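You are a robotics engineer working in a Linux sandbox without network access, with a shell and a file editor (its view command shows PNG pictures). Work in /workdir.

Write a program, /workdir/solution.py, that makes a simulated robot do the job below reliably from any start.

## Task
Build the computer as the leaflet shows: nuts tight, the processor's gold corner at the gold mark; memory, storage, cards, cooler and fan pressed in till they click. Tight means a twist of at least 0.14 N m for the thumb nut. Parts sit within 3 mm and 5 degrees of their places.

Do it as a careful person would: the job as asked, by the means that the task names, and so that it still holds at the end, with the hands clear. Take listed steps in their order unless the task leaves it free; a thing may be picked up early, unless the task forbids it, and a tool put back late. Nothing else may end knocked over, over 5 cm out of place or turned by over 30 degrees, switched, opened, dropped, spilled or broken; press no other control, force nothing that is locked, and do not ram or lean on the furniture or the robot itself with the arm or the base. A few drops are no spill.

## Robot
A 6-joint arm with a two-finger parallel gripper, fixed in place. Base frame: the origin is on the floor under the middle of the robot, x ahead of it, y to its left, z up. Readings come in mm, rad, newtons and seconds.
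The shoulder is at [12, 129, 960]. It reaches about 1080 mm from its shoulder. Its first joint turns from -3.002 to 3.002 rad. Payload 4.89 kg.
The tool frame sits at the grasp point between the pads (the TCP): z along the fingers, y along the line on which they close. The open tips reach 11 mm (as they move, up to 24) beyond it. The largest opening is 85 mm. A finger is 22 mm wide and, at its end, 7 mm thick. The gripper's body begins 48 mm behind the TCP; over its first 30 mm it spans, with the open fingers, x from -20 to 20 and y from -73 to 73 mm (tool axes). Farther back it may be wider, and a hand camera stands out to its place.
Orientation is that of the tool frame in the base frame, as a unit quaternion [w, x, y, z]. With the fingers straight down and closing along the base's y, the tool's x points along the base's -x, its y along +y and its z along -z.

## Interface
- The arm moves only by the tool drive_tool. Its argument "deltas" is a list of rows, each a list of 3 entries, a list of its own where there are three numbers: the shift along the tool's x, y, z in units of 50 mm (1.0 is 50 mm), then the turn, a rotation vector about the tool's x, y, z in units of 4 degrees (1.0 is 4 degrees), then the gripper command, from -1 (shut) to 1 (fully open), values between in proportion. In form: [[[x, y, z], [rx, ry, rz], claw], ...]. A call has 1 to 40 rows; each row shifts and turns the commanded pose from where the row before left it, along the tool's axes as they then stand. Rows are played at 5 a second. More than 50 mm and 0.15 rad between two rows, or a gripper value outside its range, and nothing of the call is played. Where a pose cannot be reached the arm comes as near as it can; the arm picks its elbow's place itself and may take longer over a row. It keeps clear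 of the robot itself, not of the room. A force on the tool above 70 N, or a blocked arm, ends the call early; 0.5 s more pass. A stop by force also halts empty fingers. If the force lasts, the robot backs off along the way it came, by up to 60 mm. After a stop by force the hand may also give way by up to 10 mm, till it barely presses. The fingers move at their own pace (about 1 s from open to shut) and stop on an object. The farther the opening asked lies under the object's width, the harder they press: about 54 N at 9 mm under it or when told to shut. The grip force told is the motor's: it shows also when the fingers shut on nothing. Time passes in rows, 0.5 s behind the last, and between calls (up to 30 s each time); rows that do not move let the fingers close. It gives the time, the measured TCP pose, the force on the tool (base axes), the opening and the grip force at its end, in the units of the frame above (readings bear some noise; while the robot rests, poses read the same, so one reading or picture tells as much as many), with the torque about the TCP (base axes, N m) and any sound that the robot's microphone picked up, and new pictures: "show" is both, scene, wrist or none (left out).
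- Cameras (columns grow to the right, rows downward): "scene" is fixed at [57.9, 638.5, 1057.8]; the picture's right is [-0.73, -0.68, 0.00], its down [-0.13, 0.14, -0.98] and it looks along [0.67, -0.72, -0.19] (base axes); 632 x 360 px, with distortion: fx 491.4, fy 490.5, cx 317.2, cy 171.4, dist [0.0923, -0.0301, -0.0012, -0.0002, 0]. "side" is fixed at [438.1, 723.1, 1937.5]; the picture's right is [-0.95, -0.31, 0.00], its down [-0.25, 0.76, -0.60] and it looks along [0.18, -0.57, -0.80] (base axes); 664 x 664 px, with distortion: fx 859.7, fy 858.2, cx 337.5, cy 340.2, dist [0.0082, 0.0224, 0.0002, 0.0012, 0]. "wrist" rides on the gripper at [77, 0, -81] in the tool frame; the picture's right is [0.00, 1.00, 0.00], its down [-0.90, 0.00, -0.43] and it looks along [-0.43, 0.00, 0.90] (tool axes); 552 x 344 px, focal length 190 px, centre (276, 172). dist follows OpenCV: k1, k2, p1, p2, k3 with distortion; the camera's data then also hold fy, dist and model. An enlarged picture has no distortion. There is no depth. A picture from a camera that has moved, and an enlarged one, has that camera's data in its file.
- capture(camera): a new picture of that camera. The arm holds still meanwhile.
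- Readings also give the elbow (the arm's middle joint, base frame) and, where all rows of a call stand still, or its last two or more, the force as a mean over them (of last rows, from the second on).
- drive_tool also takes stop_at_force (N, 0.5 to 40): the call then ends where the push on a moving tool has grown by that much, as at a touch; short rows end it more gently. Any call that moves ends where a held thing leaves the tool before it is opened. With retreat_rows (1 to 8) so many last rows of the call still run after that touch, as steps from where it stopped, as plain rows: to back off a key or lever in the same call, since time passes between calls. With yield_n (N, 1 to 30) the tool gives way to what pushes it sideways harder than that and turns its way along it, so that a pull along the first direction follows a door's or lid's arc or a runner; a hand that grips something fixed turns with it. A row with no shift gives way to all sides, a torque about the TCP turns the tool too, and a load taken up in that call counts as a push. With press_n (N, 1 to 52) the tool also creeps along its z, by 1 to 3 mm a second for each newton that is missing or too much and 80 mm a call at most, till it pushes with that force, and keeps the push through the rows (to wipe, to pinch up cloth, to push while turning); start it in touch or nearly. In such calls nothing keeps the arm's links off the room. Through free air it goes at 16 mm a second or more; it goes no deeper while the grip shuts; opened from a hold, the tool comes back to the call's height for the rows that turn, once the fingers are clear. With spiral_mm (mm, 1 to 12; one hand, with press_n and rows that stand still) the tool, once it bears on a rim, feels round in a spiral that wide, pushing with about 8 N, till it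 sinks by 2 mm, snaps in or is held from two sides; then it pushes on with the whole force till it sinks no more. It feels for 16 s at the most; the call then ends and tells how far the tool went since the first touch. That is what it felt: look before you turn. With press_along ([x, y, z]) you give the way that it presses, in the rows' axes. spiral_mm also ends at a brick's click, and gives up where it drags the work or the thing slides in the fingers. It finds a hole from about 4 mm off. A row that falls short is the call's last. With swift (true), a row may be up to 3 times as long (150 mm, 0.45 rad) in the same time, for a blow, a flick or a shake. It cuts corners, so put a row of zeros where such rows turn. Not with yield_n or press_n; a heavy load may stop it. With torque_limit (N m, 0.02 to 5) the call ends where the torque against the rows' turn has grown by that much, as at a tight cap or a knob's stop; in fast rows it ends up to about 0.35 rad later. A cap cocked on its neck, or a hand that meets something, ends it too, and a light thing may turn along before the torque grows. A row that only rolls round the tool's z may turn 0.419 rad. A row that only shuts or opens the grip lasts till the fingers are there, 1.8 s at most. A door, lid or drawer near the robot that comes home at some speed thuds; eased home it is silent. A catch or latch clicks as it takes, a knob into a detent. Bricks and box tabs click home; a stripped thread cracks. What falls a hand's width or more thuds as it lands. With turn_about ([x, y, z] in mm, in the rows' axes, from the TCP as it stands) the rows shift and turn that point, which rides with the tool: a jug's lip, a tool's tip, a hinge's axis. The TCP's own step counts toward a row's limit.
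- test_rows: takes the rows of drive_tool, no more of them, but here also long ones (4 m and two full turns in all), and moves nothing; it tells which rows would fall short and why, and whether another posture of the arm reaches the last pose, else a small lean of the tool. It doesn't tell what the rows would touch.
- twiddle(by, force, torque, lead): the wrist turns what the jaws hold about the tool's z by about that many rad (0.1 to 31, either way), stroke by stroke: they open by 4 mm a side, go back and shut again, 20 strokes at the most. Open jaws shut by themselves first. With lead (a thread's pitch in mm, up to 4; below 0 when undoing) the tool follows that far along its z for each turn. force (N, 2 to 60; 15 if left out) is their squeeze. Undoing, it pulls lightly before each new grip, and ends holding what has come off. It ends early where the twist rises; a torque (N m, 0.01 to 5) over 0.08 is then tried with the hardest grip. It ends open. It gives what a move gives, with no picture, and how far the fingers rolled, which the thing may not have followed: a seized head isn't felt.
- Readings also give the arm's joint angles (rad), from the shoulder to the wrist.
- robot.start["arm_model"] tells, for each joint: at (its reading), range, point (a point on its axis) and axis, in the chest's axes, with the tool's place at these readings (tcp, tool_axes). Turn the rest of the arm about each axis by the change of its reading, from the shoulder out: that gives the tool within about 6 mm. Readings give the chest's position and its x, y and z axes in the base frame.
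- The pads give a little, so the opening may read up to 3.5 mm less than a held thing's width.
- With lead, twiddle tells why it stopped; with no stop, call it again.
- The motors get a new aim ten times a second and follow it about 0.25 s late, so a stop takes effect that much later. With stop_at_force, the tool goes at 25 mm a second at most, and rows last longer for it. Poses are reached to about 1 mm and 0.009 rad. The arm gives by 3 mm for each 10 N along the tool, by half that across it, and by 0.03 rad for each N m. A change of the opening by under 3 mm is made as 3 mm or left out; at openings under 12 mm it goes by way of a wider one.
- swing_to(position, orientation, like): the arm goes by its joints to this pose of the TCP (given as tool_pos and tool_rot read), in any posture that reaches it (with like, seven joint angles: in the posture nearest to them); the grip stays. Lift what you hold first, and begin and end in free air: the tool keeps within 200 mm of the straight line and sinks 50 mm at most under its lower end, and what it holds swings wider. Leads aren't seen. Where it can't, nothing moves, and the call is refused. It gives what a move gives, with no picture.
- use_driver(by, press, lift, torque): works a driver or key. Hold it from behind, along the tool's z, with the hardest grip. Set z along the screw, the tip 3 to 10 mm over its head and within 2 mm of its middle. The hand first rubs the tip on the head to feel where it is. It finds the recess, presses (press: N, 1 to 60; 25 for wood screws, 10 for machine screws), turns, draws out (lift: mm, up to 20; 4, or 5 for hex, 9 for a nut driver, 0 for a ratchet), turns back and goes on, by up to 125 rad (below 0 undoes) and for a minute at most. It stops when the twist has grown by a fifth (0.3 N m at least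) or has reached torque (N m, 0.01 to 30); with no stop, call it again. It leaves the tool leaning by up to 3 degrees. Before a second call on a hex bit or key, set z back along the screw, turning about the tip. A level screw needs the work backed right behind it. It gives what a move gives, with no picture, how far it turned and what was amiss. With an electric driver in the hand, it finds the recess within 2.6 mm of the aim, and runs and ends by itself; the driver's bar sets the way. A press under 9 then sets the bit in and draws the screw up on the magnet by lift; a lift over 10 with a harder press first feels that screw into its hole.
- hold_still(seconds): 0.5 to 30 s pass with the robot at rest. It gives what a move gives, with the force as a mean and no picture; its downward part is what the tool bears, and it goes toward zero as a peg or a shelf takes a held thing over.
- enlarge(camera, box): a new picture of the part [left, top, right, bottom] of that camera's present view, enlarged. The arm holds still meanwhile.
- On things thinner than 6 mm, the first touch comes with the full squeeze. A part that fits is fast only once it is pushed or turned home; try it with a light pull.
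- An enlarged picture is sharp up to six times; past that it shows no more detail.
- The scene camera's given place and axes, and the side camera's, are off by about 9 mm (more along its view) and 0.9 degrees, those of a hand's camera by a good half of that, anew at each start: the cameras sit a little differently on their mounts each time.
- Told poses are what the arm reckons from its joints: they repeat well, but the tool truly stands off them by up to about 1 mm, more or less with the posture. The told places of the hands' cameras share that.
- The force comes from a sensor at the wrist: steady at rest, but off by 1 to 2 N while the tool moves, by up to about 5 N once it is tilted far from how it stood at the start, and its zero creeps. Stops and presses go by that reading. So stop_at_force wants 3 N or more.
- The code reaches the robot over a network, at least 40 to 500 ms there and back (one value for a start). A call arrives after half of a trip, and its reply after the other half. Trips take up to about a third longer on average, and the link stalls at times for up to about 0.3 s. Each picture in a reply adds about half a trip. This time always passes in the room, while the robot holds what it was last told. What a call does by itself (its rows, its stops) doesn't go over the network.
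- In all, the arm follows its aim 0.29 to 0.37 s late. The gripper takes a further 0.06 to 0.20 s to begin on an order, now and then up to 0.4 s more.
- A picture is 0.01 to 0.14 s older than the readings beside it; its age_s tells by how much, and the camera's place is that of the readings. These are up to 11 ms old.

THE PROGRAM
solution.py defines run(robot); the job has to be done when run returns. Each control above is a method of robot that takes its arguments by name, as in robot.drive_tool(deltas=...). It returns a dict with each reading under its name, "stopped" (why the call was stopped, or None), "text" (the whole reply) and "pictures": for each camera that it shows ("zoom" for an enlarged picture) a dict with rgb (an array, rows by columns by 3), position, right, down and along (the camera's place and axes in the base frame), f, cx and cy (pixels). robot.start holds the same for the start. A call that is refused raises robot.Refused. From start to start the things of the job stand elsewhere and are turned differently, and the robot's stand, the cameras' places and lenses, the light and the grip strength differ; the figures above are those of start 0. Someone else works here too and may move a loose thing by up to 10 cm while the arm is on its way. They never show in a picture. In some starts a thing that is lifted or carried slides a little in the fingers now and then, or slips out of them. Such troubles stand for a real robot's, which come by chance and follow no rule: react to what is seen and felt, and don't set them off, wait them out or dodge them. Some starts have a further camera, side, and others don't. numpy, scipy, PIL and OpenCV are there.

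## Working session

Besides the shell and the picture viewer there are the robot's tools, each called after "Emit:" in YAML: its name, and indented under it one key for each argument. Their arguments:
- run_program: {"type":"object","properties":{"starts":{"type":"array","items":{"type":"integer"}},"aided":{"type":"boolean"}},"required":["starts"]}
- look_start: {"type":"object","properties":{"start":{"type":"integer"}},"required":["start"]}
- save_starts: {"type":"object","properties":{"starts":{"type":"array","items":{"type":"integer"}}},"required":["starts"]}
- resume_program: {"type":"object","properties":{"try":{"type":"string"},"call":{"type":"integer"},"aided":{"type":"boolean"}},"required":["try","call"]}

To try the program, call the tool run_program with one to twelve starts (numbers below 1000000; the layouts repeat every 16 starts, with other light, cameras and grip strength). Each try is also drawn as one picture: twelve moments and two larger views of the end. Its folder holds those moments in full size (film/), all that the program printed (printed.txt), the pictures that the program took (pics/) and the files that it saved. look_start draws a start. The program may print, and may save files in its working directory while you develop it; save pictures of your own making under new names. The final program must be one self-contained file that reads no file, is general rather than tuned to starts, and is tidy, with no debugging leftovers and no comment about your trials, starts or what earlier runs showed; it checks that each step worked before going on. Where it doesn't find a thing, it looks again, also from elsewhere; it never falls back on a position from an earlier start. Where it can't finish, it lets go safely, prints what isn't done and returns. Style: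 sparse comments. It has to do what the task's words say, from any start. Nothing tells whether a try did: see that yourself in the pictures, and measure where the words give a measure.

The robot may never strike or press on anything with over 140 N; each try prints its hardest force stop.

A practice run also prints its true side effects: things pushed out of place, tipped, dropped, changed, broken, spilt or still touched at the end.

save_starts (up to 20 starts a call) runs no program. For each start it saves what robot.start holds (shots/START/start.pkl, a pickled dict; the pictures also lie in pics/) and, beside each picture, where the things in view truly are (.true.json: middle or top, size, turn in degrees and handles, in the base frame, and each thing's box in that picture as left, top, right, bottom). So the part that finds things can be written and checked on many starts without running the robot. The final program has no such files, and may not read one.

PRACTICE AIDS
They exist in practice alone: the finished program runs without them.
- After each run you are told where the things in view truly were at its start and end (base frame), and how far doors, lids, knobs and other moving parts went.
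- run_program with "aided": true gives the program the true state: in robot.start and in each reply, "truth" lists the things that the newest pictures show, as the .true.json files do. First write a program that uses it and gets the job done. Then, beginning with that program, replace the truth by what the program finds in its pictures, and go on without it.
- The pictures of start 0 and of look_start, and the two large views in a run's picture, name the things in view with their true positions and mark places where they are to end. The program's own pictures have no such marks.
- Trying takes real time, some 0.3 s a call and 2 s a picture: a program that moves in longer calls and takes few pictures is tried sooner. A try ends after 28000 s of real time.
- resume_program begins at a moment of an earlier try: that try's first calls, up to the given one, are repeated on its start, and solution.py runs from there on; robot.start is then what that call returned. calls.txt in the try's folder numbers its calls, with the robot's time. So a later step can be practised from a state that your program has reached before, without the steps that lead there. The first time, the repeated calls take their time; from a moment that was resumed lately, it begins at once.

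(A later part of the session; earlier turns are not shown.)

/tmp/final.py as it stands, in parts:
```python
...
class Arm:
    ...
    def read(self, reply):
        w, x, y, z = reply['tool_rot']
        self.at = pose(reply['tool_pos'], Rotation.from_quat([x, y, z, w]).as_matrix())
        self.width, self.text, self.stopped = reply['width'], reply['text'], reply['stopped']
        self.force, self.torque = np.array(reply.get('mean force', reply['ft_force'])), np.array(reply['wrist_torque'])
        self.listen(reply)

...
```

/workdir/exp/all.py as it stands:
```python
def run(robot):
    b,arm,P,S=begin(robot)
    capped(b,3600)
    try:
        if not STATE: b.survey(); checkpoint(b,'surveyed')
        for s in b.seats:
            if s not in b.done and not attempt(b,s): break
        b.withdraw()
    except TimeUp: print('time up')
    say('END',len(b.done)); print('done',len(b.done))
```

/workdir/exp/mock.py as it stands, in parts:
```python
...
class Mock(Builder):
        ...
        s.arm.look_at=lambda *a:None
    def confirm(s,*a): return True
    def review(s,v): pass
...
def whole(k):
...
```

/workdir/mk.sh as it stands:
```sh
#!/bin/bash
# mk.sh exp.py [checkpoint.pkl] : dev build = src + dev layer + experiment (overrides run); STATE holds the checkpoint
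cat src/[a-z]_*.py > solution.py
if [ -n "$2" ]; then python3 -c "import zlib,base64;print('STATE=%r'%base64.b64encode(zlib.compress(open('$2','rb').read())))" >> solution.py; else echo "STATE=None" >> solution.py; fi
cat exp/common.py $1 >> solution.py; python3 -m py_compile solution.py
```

```bash
cd /workdir; ls runs/032_start284 | grep -v "pkl$"; head -c 1500 runs/032_start284/calls.txt; ls runs/032_start284/pics | wc -l; ls runs/032_start284/pics | head -8; grep -c "^  view" runs/032_start284/log.txt; df -h /workdir | tail -1
```

```text
calls.txt
film
film.png
log.txt
pics
printed.txt
solution.py
1 4.0 s drive_tool
2 4.1 s enlarge
3 4.2 s enlarge
4 4.3 s enlarge
5 4.4 s enlarge
6 15.5 s drive_tool
7 15.6 s enlarge
8 15.7 s enlarge
9 15.8 s enlarge
10 15.8 s enlarge
11 27.7 s drive_tool
12 27.8 s enlarge
13 31.4 s drive_tool
14 31.4 s enlarge
15 35.0 s drive_tool
16 35.0 s enlarge
17 39.2 s drive_tool
18 39.3 s enlarge
19 43.6 s drive_tool
20 43.7 s enlarge
21 43.8 s enlarge
22 46.5 s drive_tool
23 46.6 s enlarge
24 46.7 s enlarge
25 49.3 s drive_tool
26 49.3 s enlarge
27 49.4 s enlarge
28 52.2 s drive_tool
29 52.2 s enlarge
30 52.3 s enlarge
31 80.6 s enlarge
32 85.5 s drive_tool
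33 85.5 s enlarge
34 89.3 s drive_tool
35 89.4 s enlarge
36 91.8 s drive_tool
37 93.5 s drive_tool
38 95.0 s drive_tool
39 98.4 s drive_tool
40 98.5 s enlarge
41 98.6 s enlarge
42 100.3 s drive_tool
43 101.5 s drive_tool
44 104.3 s drive_tool
45 105.8 s drive_tool
46 107.0 s drive_tool
47 107.0 s enlarge
48 107.2 s enlarge
49 107.3 s enlarge
50 111.0 s drive_tool
51 111.0 s enlarge
52 114.8 s drive_tool
53 114.9 s enlarge
54 117.3 s drive_tool
55 119.0 s drive_tool
56 120.5 s drive_tool
57 124.1 s drive_tool
58 124.1 s enlarge
59 124.2 s enlarge
60 126.1 s drive_tool
61 127.3 s drive_tool
62 130.2 s drive_tool
63 131.6 s drive_tool
64 132.7 s drive_tool
65 132.7 s enlarge
66 133.0 s enlarge
67 133.1 s enlarge
68 137.2 s drive_tool
69 137.3 s enlarge
70 141.1 s drive_tool
71 141.2 s enlarge
72 143.4 s drive_tool
73 145.1 s drive_tool
74 146.8 s drive_tool
75 151.2 s drive_tool
76 151.3 s enlar340
000_scene.json
000_scene.png
000_side.json
000_side.png
000_wrist.json
000_wrist.png
002_zoom.json
002_zoom.png
167
/dev/vda        252G   12G   70G  14% /
```

```bash
cd /workdir; python3 - <<'E'
import symtable,builtins
src=open('/tmp/final.py').read(); top=symtable.symtable(src,'f','exec')
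defined={s.get_name() for s in top.get_symbols() if s.is_assigned() or s.is_imported() or s.is_namespace()}|set(dir(builtins))
def walk(t):
    for s in t.get_symbols():
        if s.is_global() and s.is_referenced() and s.get_name() not in defined: print('undefined',t.get_name(),s.get_name())
    for c in t.get_children(): walk(c)
walk(top); exec(src,{}); print('ok')
E
for ks in "0,6" "12,9"; do (python3 - > /tmp/mm_$ks.txt 2>&1 <<F
from exp.mock import *
for k in ($ks): whole(k)
F
) & done; wait; cat /tmp/mm_*.txt | uniq | cut -c1-200 | head -30
```

```text
ok
   MISHAP spacer 1 TypeError("Mock.confirm() got an unexpected keyword argument 'least'") Traceback (most recent call last):
  File "/workdir/src/h_job.py", line 332, in complete
    self.install(seat)
    ~~~~~~~~~~~~^^^^^^
  File "/workdir/src/h_job.py", line 288, in install
    like = self.fetch(part, goal, seat.depth + 16, stroke[:1] if stroke else self.seating(part))
  File "/workdir/src/g_hands.py", line 603, in fetch
    elif self.take(part, start):
         ~~~~~~~~~^^^^^^^^^^^^^
  File "/workdir/exp/mock.py", line 46, in take
    s.f.tag='take '+part.name; s.f.target=part; s.legs.append((part.name,st.grip.label,round(st.lean/DEG))); return super().take(part,st)
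                                                                                                                    ~~~~~~~~~~~~^^^^^^^^^
  File "/workdir/src/g_hands.py", line 366, in take
    near, idle = self.approach(part, stance), (arm.force, arm.torque)
                 ~~~~~~~~~~~~~^^^^^^^^^^^^^^
  File "/workdir/src/g_hands.py", line 293, in approach
    there = self.confirm(part, [self.look_at(part, part.T)], span, least=least) or part.vouched
            ~~~~~~~~~~~~^^^^^^^^^^^^^^^^^^^^^^^^^^^^^^^^^^^^^^^^^^^^^^^^^^^^^^^
TypeError: Mock.confirm() got an unexpected keyword argument 'least'
 take spacer 1
Trouble with the spacer 1: Mock.confirm() got an unexpected keyword argument 'least'
   MISHAP spacer 1 TypeError("Mock.confirm() got an unexpected keyword argument 'least'") Traceback (most recent call last):
  File "/workdir/src/h_job.py", line 332, in complete
    self.install(seat)
    ~~~~~~~~~~~~^^^^^^
  File "/workdir/src/h_job.py", line 288, in install
    like = self.fetch(part, goal, seat.depth + 16, stroke[:1] if stroke else self.seating(part))
  File "/workdir/src/g_hands.py", line 603, in fetch
    elif self.take(part, start):
         ~~~~~~~~~^^^^^^^^^^^^^
```

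```bash
cd /workdir; sed -i 's/def confirm(s,\*a): return True/def confirm(s,*a,**k): return True/' exp/mock.py; for ks in "0," "12,"; do (timeout 100 python3 - > /tmp/mm_$ks.txt 2>&1 <<F
from exp.mock import *
for k in ($ks): whole(k)
F
) & done; wait; cat /tmp/mm_0,.txt /tmp/mm_12,.txt | uniq | cut -c1-200 | head -20; ./mk.sh exp/all.py
```

```text
   leans []
layout 0 time 854 calls 351 cpu 10 worst (np.float64(1.1), 'insert storage module') []
   leans [('storage module', ([-26, 0, 17], [0.0, 0.0, -1.0], 'y'), -12)]
layout 12 time 895 calls 361 cpu 30 worst (np.float64(0.8), 'take spacer 3') ['mainboard']
```

Emit:
run_program:
  starts: [273,275,277,281,282,283,286,287,288,290,292,294]

```text
start 273: the program ran to its end; ended at 1120 s after 548 calls; force stops 0; side effects: none; picture: runs/033_start273/film.png
truly, at the start (base frame, mm): mainboard middle [949.0, 264.0, 756.0], turned 112.0 degrees; spacer middle [625.0, 216.0, 747.0], turned 93.0 degrees; spacer middle [666.0, -30.0, 747.0], turned -171.0 degrees; spacer middle [624.0, -249.0, 747.0], turned -159.0 degrees; spacer middle [664.0, -70.0, 747.0], turned -49.0 degrees; processor middle [652.0, 125.0, 754.0], turned -90.0 degrees; power supply middle [684.0, -389.0, 781.0], turned -41.0 degrees; drive middle [875.0, -455.0, 778.0], turned 0.0 degrees; thumb nut middle [636.0, -133.0, 747.0], turned -15.0 degrees; thumb nut middle [624.0, -177.0, 747.0], turned -30.0 degrees; thumb nut middle [670.0, -221.0, 747.0], turned 167.0 degrees; thumb nut middle [583.0, -278.0, 747.0], turned 150.0 degrees; storage module middle [711.0, -518.0, 747.0], turned -119.0 degrees; memory stick middle [789.0, -415.0, 761.0], turned 0.0 degrees; memory stick middle [829.0, -415.0, 761.0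], turned 0.0 degrees; cooler middle [656.0, 338.0, 782.0], turned -162.0 degrees
truly, at the end (base frame, mm): mainboard middle [822.0, -55.0, 780.0], turned -90.0 degrees; spacer middle [916.0, 43.0, 757.0], turned 70.0 degrees; spacer middle [727.0, 43.0, 757.0], turned -175.0 degrees; spacer middle [915.0, -155.0, 757.0], turned -124.0 degrees; spacer middle [727.0, -155.0, 757.0], turned -58.0 degrees; processor middle [857.0, -35.0, 771.0], turned -90.0 degrees; power supply middle [821.0, -209.0, 791.0], turned 90.0 degrees; drive middle [821.0, -264.0, 785.0], turned 90.0 degrees; thumb nut middle [728.0, 44.0, 773.0], turned 148.0 degrees; thumb nut middle [915.0, -155.0, 773.0], turned 110.0 degrees; thumb nut middle [727.0, -154.0, 773.0], turned -55.0 degrees; thumb nut middle [916.0, 43.0, 773.0], turned -54.0 degrees; storage module middle [791.0, -30.0, 773.0], turned -90.0 degrees; memory stick middle [848.0, -105.0, 784.0], turned 90.0 degrees; memory stick middle [848.0, -130.0, 784.0], turned 90.0 degrees; cooler middle [857.0, -39.0, 827.0], turned -90.0 degrees
done 19

start 275: the program ran to its end; ended at 1234 s after 594 calls; force stops 0; side effects: none; picture: runs/033_start275/film.png
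truly, at the start (base frame, mm): mainboard middle [943.0, 159.0, 756.0], turned -95.0 degrees; spacer middle [579.0, -179.0, 747.0], turned 114.0 degrees; spacer middle [623.0, -489.0, 747.0], turned -14.0 degrees; spacer middle [593.0, -226.0, 747.0], turned 129.0 degrees; spacer middle [530.0, -132.0, 747.0], turned -128.0 degrees; processor middle [602.0, 25.0, 754.0], turned -90.0 degrees; power supply middle [637.0, -608.0, 781.0], turned 74.0 degrees; drive middle [825.0, -555.0, 778.0], turned 0.0 degrees; thumb nut middle [550.0, -253.0, 747.0], turned -147.0 degrees; thumb nut middle [632.0, -190.0, 747.0], turned -101.0 degrees; thumb nut middle [562.0, -402.0, 747.0], turned 81.0 degrees; thumb nut middle [574.0, -316.0, 747.0], turned 39.0 degrees; storage module middle [654.0, -446.0, 747.0], turned 1.0 degrees; memory stick middle [739.0, -515.0, 761.0], turned 0.0 degrees; memory stick middle [779.0, -515.0, 761.0], turned 0.0 degrees; cooler middle [687.0, 180.0, 782.0], turned -8.0 degrees
truly, at the end (base frame, mm): mainboard middle [773.0, -155.0, 780.0], turned -90.0 degrees; spacer middle [678.0, -56.0, 757.0], turned 140.0 degrees; spacer middle [866.0, -254.0, 757.0], turned 8.0 degrees; spacer middle [678.0, -253.0, 757.0], turned 134.0 degrees; spacer middle [866.0, -56.0, 757.0], turned -115.0 degrees; processor middle [807.0, -134.0, 771.0], turned -90.0 degrees; power supply middle [772.0, -308.0, 791.0], turned 90.0 degrees; drive middle [771.0, -362.0, 785.0], turned -90.0 degrees; thumb nut middle [866.0, -254.0, 773.0], turned -10.0 degrees; thumb nut middle [678.0, -56.0, 773.0], turned 33.0 degrees; thumb nut middle [866.0, -56.0, 773.0], turned -100.0 degrees; thumb nut middle [678.0, -254.0, 773.0], turned -171.0 degrees;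 storage module middle [742.0, -130.0, 773.0], turned -90.0 degrees; memory stick middle [799.0, -205.0, 784.0], turned 90.0 degrees; memory stick middle [799.0, -230.0, 784.0], turned 90.0 degrees; cooler middle [808.0, -138.0, 827.0], turned -90.0 degrees
Trouble with the drive: it slipped from the fingers
done 19

start 277: the program ran to its end; ended at 1203 s after 585 calls; force stops 0; side effects: none; picture: runs/033_start277/film.png
truly, at the start (base frame, mm): mainboard middle [795.0, 224.0, 756.0], turned -178.0 degrees; spacer middle [868.0, -128.0, 747.0], turned 163.0 degrees; spacer middle [527.0, -166.0, 747.0], turned -37.0 degrees; spacer middle [535.0, -66.0, 747.0], turned 18.0 degrees; spacer middle [575.0, -276.0, 747.0], turned 103.0 degrees; processor middle [552.0, 75.0, 754.0], turned -90.0 degrees; power supply middle [635.0, -432.0, 781.0], turned 0.0 degrees; drive middle [775.0, -505.0, 778.0], turned 0.0 degrees; thumb nut middle [550.0, -110.0, 747.0], turned -146.0 degrees; thumb nut middle [538.0, -208.0, 747.0], turned -114.0 degrees; thumb nut middle [546.0, -357.0, 747.0], turned 174.0 degrees; thumb nut middle [525.0, -433.0, 747.0], turned -131.0 degrees; storage module middle [557.0, -556.0, 747.0], turned 155.0 degrees; memory stick middle [689.0, -465.0, 761.0], turned 0.0 degrees; memory stick middle [729.0, -465.0, 761.0], turned 0.0 degrees; cooler middle [513.0, 170.0, 782.0], turned 96.0 degrees
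truly, at the end (base frame, mm): mainboard middle [722.0, -105.0, 780.0], turned -90.0 degrees; spacer middle [816.0, -203.0, 757.0], turned 143.0 degrees; spacer middle [816.0, -6.0, 757.0], turned -14.0 degrees; spacer middle [628.0, -6.0, 757.0], turned 41.0 degrees; spacer middle [628.0, -203.0, 757.0], turned 125.0 degrees; processor middle [757.0, -85.0, 771.0], turned -90.0 degrees; power supply middle [722.0, -257.0, 791.0], turned 90.0 degrees; drive middle [722.0, -312.0, 785.0], turned 90.0 degrees; thumb nut middle [628.0, -5.0, 773.0], turned 11.0 degrees; thumb nut middle [628.0, -203.0, 773.0], turned 35.0 degrees; thumb nut middle [816.0, -204.0, 773.0], turned -37.0 degrees; thumb nut middle [816.0, -6.0, 773.0], turned 41.0 degrees; storage module middle [691.0, -80.0, 773.0], turned 90.0 degrees; memory stick middle [748.0, -155.0, 784.0], turned 90.0 degrees; memory stick middle [748.0, -180.0, 784.0], turned 90.0 degrees; cooler middle [757.0, -88.0, 827.0], turned -90.0 degrees
done 19

start 281: the program ran to its end; ended at 1286 s after 633 calls; force stops 0; side effects: none; picture: runs/033_start281/film.png
truly, at the start (base frame, mm): mainboard middle [859.0, 116.0, 756.0], turned 11.0 degrees; spacer middle [581.0, -52.0, 747.0], turned 68.0 degrees; spacer middle [623.0, -345.0, 747.0], turned 46.0 degrees; spacer middle [683.0, 109.0, 747.0], turned -27.0 degrees; spacer middle [639.0, -401.0, 747.0], turned -62.0 degrees; processor middle [652.0, 25.0, 754.0], turned -90.0 degrees; power supply middle [707.0, -530.0, 781.0], turned 0.0 degrees; drive middle [875.0, -555.0, 778.0], turned 0.0 degrees; thumb nut middle [629.0, -143.0, 747.0], turned -173.0 degrees; thumb nut middle [594.0, -249.0, 747.0], turned -174.0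 degrees; thumb nut middle [639.0, -270.0, 747.0], turned -128.0 degrees; thumb nut middle [679.0, -327.0, 747.0], turned 152.0 degrees; storage module middle [630.0, -566.0, 747.0], turned -79.0 degrees; memory stick middle [789.0, -515.0, 761.0], turned 0.0 degrees; memory stick middle [829.0, -515.0, 761.0], turned 0.0 degrees; cooler middle [662.0, 199.0, 793.0], turned -84.0 degrees
truly, at the end (base frame, mm): mainboard middle [820.0, -154.0, 780.0], turned -90.0 degrees; spacer middle [725.0, -56.0, 757.0], turned 68.0 degrees; spacer middle [727.0, -255.0, 757.0], turned 53.0 degrees; spacer middle [915.0, -56.0, 757.0], turned -59.0 degrees; spacer middle [915.0, -253.0, 757.0], turned -44.0 degrees; processor middle [855.0, -134.0, 771.0], turned -90.0 degrees; power supply middle [821.0, -308.0, 791.0], turned 90.0 degrees; drive middle [822.0, -363.0, 785.0], turned 90.0 degrees; thumb nut middle [726.0, -56.0, 773.0], turned -20.0 degrees; thumb nut middle [914.0, -55.0, 773.0], turned -16.0 degrees; thumb nut middle [915.0, -253.0, 773.0], turned 22.0 degrees; thumb nut middle [727.0, -254.0, 773.0], turned -68.0 degrees; storage module middle [789.0, -129.0, 773.0], turned -90.0 degrees; memory stick middle [846.0, -204.0, 784.0], turned 91.0 degrees; memory stick middle [846.0, -229.0, 784.0], turned 90.0 degrees; cooler middle [855.0, -137.0, 827.0], turned -90.0 degrees
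Trouble with the nut 3: it slipped from the fingers
Trouble with the graphics card: it would not click
done 19

start 282: the program ran to its end; ended at 1204 s after 572 calls; force stops 0; side effects: none; picture: runs/033_start282/film.png
truly, at the start (base frame, mm): mainboard middle [760.0, 324.0, 756.0], turned 101.0 degrees; spacer middle [482.0, 328.0, 747.0], turned 73.0 degrees; spacer middle [549.0, -58.0, 747.0], turned 31.0 degrees; spacer middle [510.0, -350.0, 747.0], turned 158.0 degrees; spacer middle [564.0, 45.0, 747.0], turned 25.0 degrees; processor middle [552.0, 175.0, 754.0], turned -90.0 degrees; power supply middle [606.0, -382.0, 781.0], turned -3.0 degrees; drive middle [775.0, -405.0, 778.0], turned 0.0 degrees; thumb nut middle [547.0, -180.0, 747.0], turned -179.0 degrees; thumb nut middle [505.0, -60.0, 747.0], turned -81.0 degrees; thumb nut middle [556.0, -115.0, 747.0], turned -116.0 degrees; thumb nut middle [616.0, -262.0, 747.0], turned 152.0 degrees; storage module middle [518.0, -452.0, 747.0], turned 76.0 degrees; memory stick middle [689.0, -365.0, 761.0], turned 0.0 degrees; memory stick middle [729.0, -365.0, 761.0], turned 0.0 degrees; cooler middle [564.0, 369.0, 782.0], turned -166.0 degrees
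truly, at the end (base frame, mm): mainboard middle [720.0, -4.0, 780.0], turned -90.0 degrees; spacer middle [815.0, 95.0, 757.0], turned 48.0 degrees; spacer middle [627.0, -103.0, 757.0], turned 26.0 degrees; spacer middle [816.0, -103.0, 757.0], turned -151.0 degrees; spacer middle [626.0, 94.0, 757.0], turned 32.0 degrees; processor middle [755.0, 15.0, 771.0], turned -90.0 degrees; power supply middle [722.0, -157.0, 791.0], turned 90.0 degrees; drive middle [722.0, -213.0, 785.0], turned 90.0 degrees; thumb nut middle [815.0, 95.0, 773.0], turned -13.0 degrees; thumb nut middle [627.0, 94.0, 773.0], turned 80.0 degrees; thumb nut middle [627.0, -104.0, 773.0], turned 26.0 degrees; thumb nut middle [815.0, -103.0, 773.0], turned -25.0 degrees; storage module middle [689.0, 21.0, 773.0], turned 90.0 degrees; memory stick middle [746.0, -54.0, 784.0], turned 90.0 degrees; memory stick middle [746.0, -79.0, 784.0], turned 90.0 degrees; cooler middle [755.0, 12.0, 827.0], turned -90.0 degrees
done 19

start 283: the program ran to its end; ended at 1505 s after 633 calls; force stops 0; side effects: none; picture: runs/033_start283/film.png
truly, at the start (base frame, mm): mainboard middle [846.0, 139.0, 756.0], turned -89.0 degrees; spacer middle [550.0, -95.0, 747.0], turned -166.0 degrees; spacer middle [503.0, -106.0, 747.0], turned -56.0 degrees; spacer middle [539.0, -458.0, 747.0], turned 163.0 degrees; spacer middle [496.0, -412.0, 747.0], turned 101.0 degrees; processor middle [552.0, 25.0, 754.0], turned -90.0 degrees; power supply middle [615.0, -476.0, 781.0], turned -1.0 degrees; drive middle [775.0, -555.0, 778.0], turned 0.0 degrees; thumb nut middle [536.0, -179.0, 747.0], turned 106.0 degrees; thumb nut middle [564.0, -266.0, 747.0], turned -126.0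 degrees; thumb nut middle [503.0, -271.0, 747.0], turned 147.0 degrees; thumb nut middle [578.0, -369.0, 747.0], turned 98.0 degrees; storage module middle [534.0, -622.0, 747.0], turned 52.0 degrees; memory stick middle [689.0, -515.0, 761.0], turned 0.0 degrees; memory stick middle [729.0, -515.0, 761.0], turned 0.0 degrees; cooler middle [659.0, 185.0, 782.0], turned 156.0 degrees
truly, at the end (base frame, mm): mainboard middle [722.0, -156.0, 780.0], turned -90.0 degrees; spacer middle [628.0, -57.0, 757.0], turned -155.0 degrees; spacer middle [628.0, -254.0, 757.0], turned -45.0 degrees; spacer middle [816.0, -255.0, 757.0], turned 155.0 degrees; spacer middle [816.0, -56.0, 757.0], turned 154.0 degrees; processor middle [757.0, -135.0, 771.0], turned -90.0 degrees; power supply middle [723.0, -309.0, 791.0], turned 90.0 degrees; drive middle [722.0, -364.0, 785.0], turned 90.0 degrees; thumb nut middle [628.0, -56.0, 773.0], turned -90.0 degrees; thumb nut middle [628.0, -254.0, 773.0], turned 26.0 degrees; thumb nut middle [816.0, -56.0, 773.0], turned -39.0 degrees; thumb nut middle [816.0, -254.0, 773.0], turned -115.0 degrees; storage module middle [691.0, -131.0, 773.0], turned 90.0 degrees; memory stick middle [748.0, -206.0, 784.0], turned 90.0 degrees; memory stick middle [748.0, -231.0, 784.0], turned 90.0 degrees; cooler middle [757.0, -139.0, 827.0], turned -90.0 degrees
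done 19

start 286: the program ran to its end; ended at 1183 s after 560 calls; force stops 0; side effects: none; picture: runs/033_start286/film.png
truly, at the start (base frame, mm): mainboard middle [938.0, 255.0, 756.0], turned -16.0 degrees; spacer middle [636.0, 58.0, 747.0], turned 129.0 degrees; spacer middle [634.0, 15.0, 747.0], turned -14.0 degrees; spacer middle [628.0, -88.0, 747.0], turned -77.0 degrees; spacer middle [784.0, 90.0, 747.0], turned -87.0 degrees; processor middle [652.0, 125.0, 754.0], turned -90.0 degrees; power supply middle [705.0, -428.0, 781.0], turned 3.0 degrees; drive middle [875.0, -455.0, 778.0], turned 0.0 degrees; thumb nut middle [652.0, -53.0, 747.0], turned -175.0 degrees; thumb nut middle [635.0, -217.0, 747.0], turned -27.0 degrees; thumb nut middle [680.0, -247.0, 747.0], turned 71.0 degrees; thumb nut middle [636.0, -285.0, 747.0], turned -81.0 degrees; storage module middle [620.0, -397.0, 747.0], turned -161.0 degrees; memory stick middle [789.0, -415.0, 761.0], turned 0.0 degrees; memory stick middle [829.0, -415.0, 761.0], turned 0.0 degrees; cooler middle [722.0, 346.0, 793.0], turned -93.0 degrees
truly, at the end (base frame, mm): mainboard middle [822.0, -54.0, 780.0], turned -90.0 degrees; spacer middle [915.0, 45.0, 757.0], turned 134.0 degrees; spacer middle [915.0, -153.0, 757.0], turned -19.0 degrees; spacer middle [727.0, -154.0, 757.0], turned -104.0 degrees; spacer middle [727.0, 44.0, 757.0], turned -37.0 degrees; processor middle [857.0, -34.0, 771.0], turned -90.0 degrees; power supply middle [822.0, -208.0, 791.0], turned 90.0 degrees; drive middle [822.0, -263.0, 785.0], turned 90.0 degrees; thumb nut middle [727.0, 44.0, 773.0], turned -25.0 degrees; thumb nut middle [915.0, -153.0, 773.0], turned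 116.0 degrees; thumb nut middle [727.0, -154.0, 773.0], turned -161.0 degrees; thumb nut middle [915.0, 45.0, 773.0], turned 77.0 degrees; storage module middle [791.0, -29.0, 773.0], turned 90.0 degrees; memory stick middle [847.0, -104.0, 784.0], turned 90.0 degrees; memory stick middle [847.0, -129.0, 784.0], turned 90.0 degrees; cooler middle [857.0, -38.0, 827.0], turned -90.0 degrees
done 19

start 287: the program ran to its end; ended at 1882 s after 676 calls; force stops 0; side effects: none; picture: runs/033_start287/film.png
truly, at the start (base frame, mm): mainboard middle [833.0, 211.0, 756.0], turned -86.0 degrees; spacer middle [618.0, 60.0, 747.0], turned -176.0 degrees; spacer middle [586.0, 168.0, 747.0], turned 136.0 degrees; spacer middle [632.0, 104.0, 747.0], turned -87.0 degrees; spacer middle [678.0, 39.0, 747.0], turned -164.0 degrees; processor middle [552.0, 75.0, 754.0], turned -90.0 degrees; power supply middle [605.0, -561.0, 781.0], turned 6.0 degrees; drive middle [775.0, -505.0, 778.0], turned 0.0 degrees; thumb nut middle [557.0, -87.0, 747.0], turned -124.0 degrees; thumb nut middle [548.0, -297.0, 747.0], turned -88.0 degrees; thumb nut middle [564.0, -346.0, 747.0], turned 39.0 degrees; thumb nut middle [518.0, -350.0, 747.0], turned -7.0 degrees; storage module middle [581.0, -419.0, 747.0], turned -136.0 degrees; memory stick middle [689.0, -465.0, 761.0], turned 0.0 degrees; memory stick middle [729.0, -465.0, 761.0], turned 0.0 degrees; cooler middle [520.0, 308.0, 782.0], turned -11.0 degrees
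truly, at the end (base frame, mm): mainboard middle [721.0, -106.0, 780.0], turned -90.0 degrees; spacer middle [627.0, -7.0, 757.0], turned -176.0 degrees; spacer middle [815.0, -7.0, 757.0], turned 124.0 degrees; spacer middle [815.0, -205.0, 757.0], turned -110.0 degrees; spacer middle [627.0, -205.0, 757.0], turned -127.0 degrees; processor middle [757.0, -86.0, 771.0], turned -90.0 degrees; power supply middle [605.0, -561.0, 781.0], turned 6.0 degrees; drive middle [775.0, -505.0, 778.0], turned 0.0 degrees; thumb nut middle [627.0, -6.0, 773.0], turned 30.0 degrees; thumb nut middle [627.0, -204.0, 773.0], turned 71.0 degrees; thumb nut middle [815.0, -204.0, 773.0], turned -164.0 degrees; thumb nut middle [815.0, -6.0, 773.0], turned 180.0 degrees; storage module middle [690.0, -81.0, 773.0], turned -90.0 degrees; memory stick middle [748.0, -156.0, 784.0], turned 90.0 degrees; memory stick middle [748.0, -181.0, 784.0], turned 90.0 degrees; cooler middle [520.0, 308.0, 782.0], turned -11.0 degrees
Trouble with the cooler: it was not found
Trouble with the cooler: it was not found
Trouble with the cooler: it was not found
Trouble with the cooler: it was not found
Trouble with the cooler: it was not found
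Trouble with the cooler: it was not found
FAILED cooler Failed('gave up on the cooler')
done 13

start 288: the program ran to its end; ended at 1345 s after 558 calls; force stops 0; side effects: none; picture: runs/033_start288/film.png
truly, at the start (base frame, mm): mainboard middle [851.0, 225.0, 756.0], turned -84.0 degrees; spacer middle [683.0, 170.0, 747.0], turned 102.0 degrees; spacer middle [683.0, 39.0, 747.0], turned -178.0 degrees; spacer middle [617.0, -120.0, 747.0], turned -132.0 degrees; spacer middle [641.0, -188.0, 747.0], turned 131.0 degrees; processor middle [652.0, 125.0, 754.0], turned -90.0 degrees; power supply middle [701.0, -425.0, 781.0], turned 13.0 degrees; drive middle [875.0, -455.0, 778.0], turned 0.0 degrees; thumb nut middle [665.0, -42.0, 747.0], turned -45.0 degrees; thumb nut middle [674.0, -130.0, 747.0], turned 15.0 degrees; thumb nut middle [657.0, -231.0, 747.0], turned -87.0 degrees; thumb nut middle [612.0, -261.0, 747.0], turned -29.0 degrees; storage module middle [609.0, -459.0, 747.0], turned -92.0 degrees; memory stick middle [789.0, -415.0, 761.0], turned 0.0 degrees; memory stick middle [829.0, -415.0, 761.0], turned 0.0 degrees; cooler middle [653.0, 321.0, 782.0], turned -112.0 degrees
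truly, at the end (base frame, mm): mainboard middle [822.0, -54.0, 780.0], turned -90.0 degrees; spacer middle [916.0, 45.0, 757.0], turned 62.0 degrees; spacer middle [727.0, 45.0, 757.0], turned 174.0 degrees; spacer middle [915.0, -154.0, 757.0], turned -115.0 degrees; spacer middle [728.0, -154.0, 757.0], turned 129.0 degrees; processor middle [857.0, -34.0, 771.0], turned -90.0 degrees; power supply middle [822.0, -207.0, 791.0], turned 90.0 degrees; drive middle [821.0, -263.0, 785.0], turned 90.0 degrees; thumb nut middle [727.0, 44.0, 773.0], turned 100.0 degrees; thumb nut middle [727.0, -154.0, 773.0], turned 151.0 degrees; thumb nut middle [915.0, -153.0, 773.0], turned 57.0 degrees; thumb nut middle [915.0, 45.0, 773.0], turned 140.0 degrees; storage module middle [791.0, -29.0, 773.0], turned -90.0 degrees; memory stick middle [848.0, -104.0, 784.0], turned 90.0 degrees; memory stick middle [848.0, -129.0, 784.0], turned 90.0 degrees; cooler middle [857.0, -37.0, 827.0], turned -90.0 degrees
done 19

start 290: the program ran to its end; ended at 1403 s after 650 calls; force stops 0; side effects: none; picture: runs/033_start290/film.png
truly, at the start (base frame, mm): mainboard middle [887.0, 130.0, 756.0], turned -91.0 degrees; spacer middle [728.0, -35.0, 747.0], turned 127.0 degrees; spacer middle [654.0, -155.0, 747.0], turned 111.0 degrees; spacer middle [780.0, -430.0, 747.0], turned -91.0 degrees; spacer middle [725.0, -87.0, 747.0], turned -125.0 degrees; processor middle [702.0, 25.0, 754.0], turned -90.0 degrees; power supply middle [767.0, -541.0, 781.0], turned 22.0 degrees; drive middle [925.0, -555.0, 778.0], turned 0.0 degrees; thumb nut middle [730.0, -367.0, 747.0], turned -3.0 degrees; thumb nut middle [709.0, -171.0, 747.0], turned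 168.0 degrees; thumb nut middle [704.0, -295.0, 747.0], turned 114.0 degrees; thumb nut middle [730.0, -430.0, 747.0], turned -87.0 degrees; storage module middle [670.0, -594.0, 747.0], turned -51.0 degrees; memory stick middle [839.0, -515.0, 761.0], turned 0.0 degrees; memory stick middle [879.0, -515.0, 761.0], turned 0.0 degrees; cooler middle [687.0, 196.0, 782.0], turned 99.0 degrees
truly, at the end (base frame, mm): mainboard middle [872.0, -155.0, 780.0], turned -90.0 degrees; spacer middle [778.0, -57.0, 757.0], turned 125.0 degrees; spacer middle [778.0, -255.0, 757.0], turned 105.0 degrees; spacer middle [967.0, -254.0, 757.0], turned -40.0 degrees; spacer middle [966.0, -57.0, 757.0], turned -104.0 degrees; processor middle [907.0, -135.0, 771.0], turned -90.0 degrees; power supply middle [872.0, -308.0, 791.0], turned 90.0 degrees; drive middle [872.0, -363.0, 785.0], turned 90.0 degrees; thumb nut middle [966.0, -254.0, 773.0], turned 61.0 degrees; thumb nut middle [778.0, -56.0, 773.0], turned -46.0 degrees; thumb nut middle [778.0, -254.0, 773.0], turned -108.0 degrees; thumb nut middle [966.0, -56.0, 773.0], turned 87.0 degrees; storage module middle [841.0, -130.0, 773.0], turned -90.0 degrees; memory stick middle [898.0, -206.0, 784.0], turned 90.0 degrees; memory stick middle [898.0, -230.0, 784.0], turned 90.0 degrees; cooler middle [907.0, -139.0, 827.0], turned -90.0 degrees
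done 19

start 292: the program ran to its end; ended at 1337 s after 630 calls; force stops 0; side effects: none; picture: runs/033_start292/film.png
truly, at the start (base frame, mm): mainboard middle [917.0, 259.0, 756.0], turned -93.0 degrees; spacer middle [668.0, 33.0, 747.0], turned -122.0 degrees; spacer middle [1018.0, 26.0, 747.0], turned -126.0 degrees; spacer middle [752.0, -268.0, 747.0], turned 91.0 degrees; spacer middle [707.0, 117.0, 747.0], turned 154.0 degrees; processor middle [702.0, 175.0, 754.0], turned -90.0 degrees; power supply middle [779.0, -369.0, 781.0], turned 3.0 degrees; drive middle [925.0, -405.0, 778.0], turned 0.0 degrees; thumb nut middle [678.0, -20.0, 747.0], turned 154.0 degrees; thumb nut middle [725.0, -100.0, 747.0], turned -153.0 degrees; thumb nut middle [708.0, -219.0, 747.0], turned 134.0 degrees; thumb nut middle [640.0, -188.0, 747.0], turned 179.0 degrees; storage module middle [697.0, -374.0, 747.0], turned -74.0 degrees; memory stick middle [839.0, -365.0, 761.0], turned 0.0 degrees; memory stick middle [879.0, -365.0, 761.0], turned 0.0 degrees; cooler middle [702.0, 377.0, 782.0], turned -57.0 degrees
truly, at the end (base frame, mm): mainboard middle [872.0, -5.0, 780.0], turned -90.0 degrees; spacer middle [966.0, 93.0, 757.0], turned -125.0 degrees; spacer middle [965.0, -104.0, 757.0], turned -131.0 degrees; spacer middle [778.0, -104.0, 757.0], turned 156.0 degrees; spacer middle [777.0, 94.0, 757.0], turned 155.0 degrees; processor middle [907.0, 15.0, 771.0], turned -90.0 degrees; power supply middle [873.0, -157.0, 791.0], turned 90.0 degrees; drive middle [872.0, -213.0, 785.0], turned 90.0 degrees; thumb nut middle [778.0, 94.0, 773.0], turned -61.0 degrees; thumb nut middle [778.0, -104.0, 773.0], turned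 -7.0 degrees; thumb nut middle [966.0, -104.0, 773.0], turned -79.0 degrees; thumb nut middle [966.0, 94.0, 773.0], turned -19.0 degrees; storage module middle [841.0, 20.0, 773.0], turned -90.0 degrees; memory stick middle [898.0, -55.0, 784.0], turned 90.0 degrees; memory stick middle [898.0, -80.0, 784.0], turned 90.0 degrees; cooler middle [907.0, 12.0, 827.0], turned -90.0 degrees
Trouble with the processor: it slipped from the fingers
done 19

start 294: the program ran to its end; ended at 2001 s after 903 calls; force stops 0; side effects: none; picture: runs/033_start294/film.png
truly, at the start (base frame, mm): mainboard middle [937.0, 210.0, 756.0], turned -90.0 degrees; spacer middle [799.0, 191.0, 747.0], turned -5.0 degrees; spacer middle [698.0, 190.0, 747.0], turned 21.0 degrees; spacer middle [752.0, 65.0, 747.0], turned -132.0 degrees; spacer middle [785.0, -2.0, 747.0], turned 1.0 degrees; processor middle [752.0, 125.0, 754.0], turned -90.0 degrees; power supply middle [815.0, -406.0, 781.0], turned 11.0 degrees; drive middle [975.0, -455.0, 778.0], turned 0.0 degrees; thumb nut middle [743.0, -74.0, 747.0], turned 138.0 degrees; thumb nut middle [738.0, -138.0, 747.0], turned 52.0 degrees; thumb nut middle [779.0, -200.0, 747.0], turned -175.0 degrees; thumb nut middle [739.0, -217.0, 747.0], turned 162.0 degrees; storage module middle [723.0, -532.0, 747.0], turned 13.0 degrees; memory stick middle [889.0, -415.0, 761.0], turned 0.0 degrees; memory stick middle [929.0, -415.0, 761.0], turned 0.0 degrees; cooler middle [745.0, 275.0, 782.0], turned -177.0 degrees
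truly, at the end (base frame, mm): mainboard middle [919.0, -55.0, 780.0], turned -90.0 degrees; spacer middle [1014.0, -153.0, 757.0], turned -97.0 degrees; spacer middle [1012.0, 46.0, 757.0], turned -7.0 degrees; spacer middle [826.0, -155.0, 757.0], turned -161.0 degrees; spacer middle [825.0, 44.0, 757.0], turned 47.0 degrees; processor middle [954.0, -34.0, 771.0], turned -90.0 degrees; power supply middle [921.0, -207.0, 791.0], turned 91.0 degrees; drive middle [921.0, -262.0, 785.0], turned 90.0 degrees; thumb nut middle [825.0, 44.0, 773.0], turned -74.0 degrees; thumb nut middle [1014.0, -153.0, 774.0], turned -32.0 degrees; thumb nut middle [826.0, -154.0, 773.0], turned -30.0 degrees; thumb nut middle [1013.0, 45.0, 773.0], turned -119.0 degrees; storage module middle [888.0, -30.0, 773.0], turned 90.0 degrees; memory stick middle [945.0, -105.0, 784.0], turned 90.0 degrees; memory stick middle [946.0, -130.0, 784.0], turned 90.0 degrees; cooler middle [954.0, -38.0, 827.0], turned -89.0 degrees
Trouble with the fan: it slipped from the fingers
Trouble with the graphics card: it slipped from the fingers
done 19
```

```bash
cd /workdir; grep -n "cooler" runs/033_start287/log.txt | cut -c1-170 | head -90
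```

```text
136:    cand cooler [525. 361. 781.] 0.71 0.79 0.26 856 0.41
137:    cand cooler [523. 357. 781.] 0.54 0.44 0.5 781 0.31
138:    cand cooler [538. 355. 781.] 0.53 0.4 0.47 984 0.28
139:    cand cooler [502. 276. 739.] 0.46 0.34 0.62 542 0.27
140:    cand cooler [531. 352. 781.] 0.42 0.27 0.37 1054 0.16
141:    cand cooler [511. 311. 739.] 0.53 0.41 0.5 636 0.29
142:    cand cooler [533. 345. 739.] 0.42 0.28 0.48 745 0.19
143:    cand cooler [537. 333. 739.] 0.36 0.33 0.32 667 0.19
144:found cooler None
190:    cand cooler [525. 361. 781.] 0.7 0.76 0.22 827 0.36
191:    cand cooler [538. 355. 781.] 0.52 0.37 0.38 886 0.23
192:    cand cooler [524. 360. 781.] 0.53 0.47 0.04 736 0.1
193:    cand cooler [512. 307. 739.] 0.55 0.46 0.5 615 0.32
194:    cand cooler [501. 350. 781.] 0.5 0.31 0.46 728 0.21
195:    cand cooler [523. 342. 781.] 0.42 0.31 0.37 1073 0.19
196:    cand cooler [545. 351. 781.] 0.43 0.36 0.11 729 0.12
197:    cand cooler [532. 344. 739.] 0.42 0.28 0.5 710 0.19
198:found cooler None
237:    cand cooler [529. 354. 781.] 0.52 0.39 0.44 828 0.26
238:    cand cooler [525. 361. 781.] 0.73 0.78 0.28 824 0.41
239:    cand cooler [524. 361. 781.] 0.53 0.59 0.12 780 0.2
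240:    cand cooler [512. 312. 739.] 0.55 0.41 0.5 622 0.29
241:    cand cooler [503. 353. 781.] 0.5 0.31 0.23 751 0.15
242:    cand cooler [517. 330. 781.] 0.41 0.35 0.28 1074 0.19
243:    cand cooler [538. 353. 781.] 0.46 0.39 0.25 827 0.2
244:    cand cooler [526. 340. 739.] 0.42 0.26 0.45 881 0.18
245:found cooler None
246:    cand cooler [ 918. -263.  784.] [ 0.99 -0.08  0.1 ] 0.66 0.46 0.5 666 0.32 -55.8 behind 0.00
247:    cand cooler [ 894. -271.  789.] [-0.22  0.97 -0.07] 0.57 0.42 0.39 591 0.26 -32.7 behind 0.00
248:    cand cooler [ 912. -267.  791.] [ 0.09 -0.27  0.96] 0.6 0.45 0.3 342 0.19 -41.4 behind 0.00
249:    cand cooler [ 871. -311.  783.] [0.89 0.23 0.39] 0.68 0.35 0.64 1050 0.28 -19.7 behind 0.35
250:    cand cooler [ 897. -305.  801.] [0.04 0.14 0.99] 0.74 0.44 0.71 687 0.37 -32.9 behind 0.00
251:    cand cooler [ 914. -267.  779.] [-0.93 -0.15 -0.34] 0.63 0.46 0.35 570 0.27 -58.7 behind 0.00
252:    cand cooler [ 900. -281.  808.] [-0.14  0.18  0.97] 0.68 0.45 0.5 536 0.32 -29.8 behind 0.00
253:    cand cooler [ 897. -272.  783.] [ 0.16  0.31 -0.94] 0.56 0.39 0.05 510 0.09 -36.1 behind 0.00
254:    cand cooler [ 908. -264.  796.] [-0.3  -0.95  0.08] 0.68 0.45 0.35 831 0.26 -42.1 behind 0.00
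255:    cand cooler [ 912. -306.  772.] [-0.71 -0.23 -0.66] 0.7 0.41 0.38 729 0.25 -44.4 behind 0.00
304:found cooler None
359:    cand cooler [525. 361. 781.] 0.73 0.8 0.16 813 0.31
360:    cand cooler [538. 354. 781.] 0.52 0.39 0.38 953 0.24
361:    cand cooler [523. 358. 781.] 0.53 0.42 0.38 767 0.26
362:    cand cooler [510. 312. 739.] 0.54 0.37 0.59 614 0.28
363:    cand cooler [523. 341. 781.] 0.42 0.3 0.41 1047 0.19
364:    cand cooler [532. 345. 739.] 0.42 0.26 0.45 703 0.17
365:    cand cooler [504. 350. 781.] 0.47 0.29 0.23 761 0.14
366:    cand cooler [513. 312. 739.] 0.49 0.37 0.46 609 0.25
367:found cooler None
368:    cand cooler [ 903. -306.  799.] [0.04 0.18 0.98] 0.76 0.47 0.79 639 0.42 -39.8 behind 0.00
369:    cand cooler [ 918. -264.  783.] [ 0.99 -0.08  0.09] 0.65 0.46 0.5 664 0.32 -55.5 behind 0.00
370:    cand cooler [ 899. -269.  791.] [-0.25  0.97 -0.04] 0.61 0.4 0.39 597 0.25 -37.0 behind 0.00
371:    cand cooler [ 891. -291.  808.] [0.09 0.1  0.99] 0.7 0.46 0.59 612 0.35 -37.6 behind 0.00
372:    cand cooler [ 909. -279.  795.] [-0.84  0.02 -0.55] 0.61 0.52 0.44 385 0.3 -38.6 behind 0.00
373:    cand cooler [ 876. -309.  789.] [0.84 0.19 0.5 ] 0.64 0.42 0.62 856 0.33 -16.5 behind 0.00
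374:    cand cooler [ 903. -297.  785.] [-0.87 -0.18 -0.46] 0.63 0.35 0.5 757 0.25 -56.7 behind 0.00
375:    cand cooler [ 906. -263.  795.] [ 0.2  -0.35  0.92] 0.5 0.45 0.38 319 0.2 -29.1 behind 0.00
376:    cand cooler [ 919. -262.  789.] [-0.34 -0.94  0.05] 0.68 0.47 0.72 563 0.4 -55.3 behind 0.00
377:    cand cooler [ 907. -318.  796.] [-0.37  0.93 -0.  ] 0.69 0.41 0.54 715 0.3 -49.0 behind 0.00
487:    cand cooler [525. 361. 781.] 0.69 0.79 0.16 818 0.31
488:    cand cooler [532. 354. 781.] 0.52 0.37 0.5 845 0.26
489:    cand cooler [524. 342. 781.] 0.42 0.31 0.44 1082 0.2
490:    cand cooler [524. 355. 781.] 0.5 0.44 0.29 726 0.24
491:    cand cooler [512. 311. 739.] 0.52 0.41 0.44 617 0.27
492:    cand cooler [503. 350. 781.] 0.46 0.3 0.37 779 0.18
493:    cand cooler [529. 340. 739.] 0.43 0.33 0.36 857 0.2
494:    cand cooler [514. 310. 739.] 0.5 0.41 0.37 607 0.25
495:found cooler None
496:    cand cooler [ 904. -271.  788.] [0.91 0.02 0.41] 0.73 0.52 0.65 458 0.42 -43.8 behind 0.00
497:    cand cooler [ 907. -269.  791.] [0.95 0.16 0.26] 0.7 0.45 0.35 427 0.26 -39.1 behind 0.00
498:    cand cooler [ 862. -341.  788.] [0.8  0.29 0.52] 0.61 0.47 0.25 358 0.19 -17.3 behind 0.00
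499:    cand cooler [ 866. -534.  778.] [-0.99 -0.13 -0.01] 0.37 0.28 0.25 191 0.06 -16.0 behind 0.00
500:    cand cooler [ 915. -237.  783.] [ 0.98 -0.14  0.11] 0.66 0.5 0.46 604 0.34 -46.5 behind 0.00
501:    cand cooler [ 895. -270.  802.] [0.86 0.26 0.44] 0.68 0.49 0.45 460 0.33 -30.3 behind 0.00
502:    cand cooler [ 856. -339.  790.] [-0.02 -0.08 -1.  ] 0.47 0.4 0.5 223 0.14 -12.3 behind 0.35
503:    cand cooler [ 874. -342.  780.] [0.82 0.39 0.42] 0.63 0.51 0.38 339 0.24 -33.6 behind 0.00
504:    cand cooler [ 908. -292.  796.] [-0.19  0.91 -0.37] 0.78 0.5 0.62 396 0.35 -40.0 behind 0.00
505:    cand cooler [506. 294. 779.] [ 0.98 -0.06 -0.18] 0.53 0.36 0.28 750 0.19 1 behind 0.00
575:    cand cooler [525. 361. 781.] 0.76 0.79 0.28 803 0.42
576:    cand cooler [539. 356. 781.] 0.52 0.36 0.26 886 0.18
577:    cand cooler [524. 360. 781.] 0.55 0.49 0.04 728 0.1
578:    cand cooler [532. 352. 781.] 0.43 0.27 0.46 1006 0.18
579:    cand cooler [510. 312. 739.] 0.53 0.41 0.41 609 0.26
580:    cand cooler [502. 349. 781.] 0.51 0.33 0.46 733 0.23
581:    cand cooler [531. 344. 739.] 0.42 0.3 0.45 701 0.2
582:    cand cooler [546. 355. 781.] 0.4 0.41 0.11 733 0.13
583:found cooler None
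584:    cand cooler [ 910. -338.  780.] [ 0.3  -0.01 -0.95] 0.61 0.76 0.5 243 0.29 -41.6 behind 0.00
585:    cand cooler [ 899. -342.  798.] [-0.02  0.26 -0.96] 0.77 0.56 0.93 344 0.42 -50.1 behind 0.00
586:    cand cooler [ 919. -351.  785.] [-0.11  0.28  0.95] 0.73 0.66 0.5 193 0.2 -44.6 behind 0.00
587:    cand cooler [ 886. -350.  800.] [ 0.94 -0.01  0.34] 0.7 0.5 0.42 325 0.24 -31.8 behind 0.00
588:    cand cooler [ 901. -272.  793.] [ 0.98 -0.03  0.22] 0.77 0.56 0.5 374 0.33 -39.6 behind 0.00
```

```bash
cd /workdir; sed -n 1,50p runs/033_start287/log.txt | grep "view\|leaflet\|tray" | cut -c1-150; grep -n "def cooler_shape" -A26 src/c_parts.py; grep -n "def colour_match" -A32 src/b_vision.py; grep -n "def classes\|def colours\|def is_colour\|def mask\|COPPER" src/b_vision.py
```

```text
  view 2 f 192 
  view 3 f 380 
  view 4 f 380 
  view 5 f 380 
    cand tray [ 715. -110.  750.] 0.96 0.7 0.96 1928 0.69
    cand tray [1066. -222.  750.] 0.76 0.41 0.76 1882 0.35
    cand tray [1043. -224.  750.] 0.76 0.4 0.83 1919 0.37
    cand tray [ 993. -191.  750.] 0.73 0.53 0.73 1964 0.45
    cand tray [1070. -271.  750.] 0.7 0.37 0.8 1903 0.33
    cand tray [1119. -295.  750.] 0.69 0.36 0.74 1846 0.31
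    cand tray [1087. -379.  750.] 0.68 0.37 0.72 1955 0.32
    cand tray [ 724. -208.  750.] 0.68 0.33 0.88 1993 0.31
   leaflet cand [ 81.36 175.89 -10.    -0.02  -0.    -0.12] 0.7013741003605198 0.8928571428571429 0.6627362305627118
leaflet [ 81.36 175.89 -10.    -0.02  -0.    -0.12] 0.7013741003605198 0.8928571428571429
  view 7 f 247 
  view 9 f 247 
  view 11 f 247 
  view 13 f 247 
  view 15 f 400 
  view 16 f 400 
  view 18 f 400 
  view 19 f 400 
  view 21 f 400 
  view 22 f 400 
  view 24 f 400 
  view 25 f 400 
tray [ 721.16 -105.74  749.1    -0.      0.     -1.57] support 0.8938549058618396 mount [ 3.38  0.7  -1.08 -0.01  0.01 -0.01]
   leaflet cand [ 80.   179.83 -10.     0.03   0.    -0.12] 0.7918486994540093 0.9264705882352942 0.7621808382963958
   leaflet cand [ 80.15 180.09 -10.26   0.03  -0.    -0.12] 0.7903903761382345 0.9264705882352942 0.7607771533650562
leaflet [ 80.   179.83 -10.     0.03   0.    -0.12] 0.7918486994540093 0.9264705882352942
92:def cooler_shape():
93-    s = Shape().box(-20, 20, -22, 22, 0, 5.8).box(-42, 42, -9, 9, 5.8, 8.7).box(-20, 20, -41.4, 41.4, 31.3, 105)
94-    s.box(20, 48.9, -43, 43, 26.8, 29.8).solid(-11, 11, -20, 20, 8.7, 31.3)
95-    for side in (-1, 1):
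96-        s.circle((34 * side, 0, 5.8), 3.1).circle((34 * side, 0, 8.7), 3.1)
97-        s.box(20, 48.9, *sorted((40.5 * side, 43 * side)), 29.8, 64.3, foot=False)
98-        s.box(46.2, 48.9, *sorted((34.7 * side, 40.5 * side)), 29.8, 64.3, foot=False)
99-        s.circle((9, 28.5 * side, 105), 3).circle((-9, 28.5 * side, 105), 3)
100-    s.paint(COPPER, (-12, 0, 12), (-22, 22), 3).paint(COPPER, (-12, 12), (-14, 14), 0)
101-    s.paint(COPPER, (-9, 9), (-28.5, 28.5), 105)
102-    return s.paint(DARK, (27, 42), (-43, 43), (36, 58)).paint(DARK, 35, (-25, 0, 25), (26.8, 29.8))
103-
104-
105-def fan_shape():
106-    s = Shape().box(-12.5, 12.5, -39.7, 39.7, -39.7, 39.7)
107-    s.paint(BROWN, (-12.5, 12.5), (-14, 0, 14), (-14, 0, 14)).paint(PALE, (-12.5, 12.5), (-35, 35), (-35, 35))
108-    s.paint(PALE, 0, (-25, 25), (-39.7, 39.7)).paint(PALE, 0, (-39.7, 39.7), (-25, 25))
109-    return s.circle((-12.5, 0, 0), 37.7, Y, Z).circle((12.5, 0, 0), 37.7, Y, Z)
110-
111-
112-def blades_shape():
113-    """The fan's leading edges, which show where its top is."""
114-    s = Shape().solid(-9, 9, -39, 39, -39, 39)
115-    for k in range(9):
116-        for face in (UPRIGHT, turn(Y, np.pi)):
117-            s.line(*apply(face @ turn(X, (10 + 40 * k) * DEG), [(-11, -14, 6.5), (-11, -35, 6.5)]))
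118-    return s
314:    def colour_match(self):
315-        hits = [view.coloured(view.project(apply(self.T, spots)), colours)
316-                for view in self.views for spots, colours in [view.spots(self.shape, self.T, self.others)]]
317-        return (np.concatenate(hits).sum() + 0.5) / (sum(map(len, hits)) + 1)
318-
319-    def quality(self, least_match=0.0):
320-        match = max(self.colour_match(), least_match if self.support > 0.8 else 0)
321-        return self.support * np.sqrt(match) * min(1, self.seen / (0.3 * len(self.shape.points)))
322-
323-    def evidence(self, other):
324-        """The support among those edges that would show elsewhere in the other fit."""
325-        total, count = 4.0, 8
326-        for (view, points, _, normal, scale, _, _), hits in zip(self.marks, self.hits):
327-            moved = view.project(apply(other.T, points)) - view.project(apply(self.T, points))
328-            telling = np.abs((moved * normal).sum(1)) * scale > 0.8
329-            total, count = total + hits[telling].sum(), count + telling.sum()
330-        return total / count
331-
332-    def support_behind(self, shape, T):
333-        """The support among those edges that the shape would hide at T."""
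334-        hidden = [hits[view.blocked(apply(self.T, points), [(shape, T)])]
335-                  for (view, points, *_), hits in zip(self.marks, self.hits)]
336-        return sum(hits.sum() for hits in hidden) / (sum(map(len, hidden)) + 15)
337-
338-    def search(self, spans, grain):
339-        """Moves to the best pose on a grid that reaches spans either way in each of the six coordinates."""
340-        self.score = 0.0
341-        sights = [(view, *view.outline(self.shape, self.T, self.others), *view.spots(self.shape, self.T, self.others))
342-                  for view in self.views]
343-        sights = [s for s in sights if len(s[1]) > 3]
344-        if not sights:
345-            return self
346-        arm = np.sqrt(np.mean(apply(inv(self.frame), np.vstack([s[1] for s in sights])) ** 2) * 3)
3:RED, BROWN, COPPER, GOLD, GREEN, BLUE, NAVY, BLACK, DARK, PALE = range(10)
175:    def masks(self):
```

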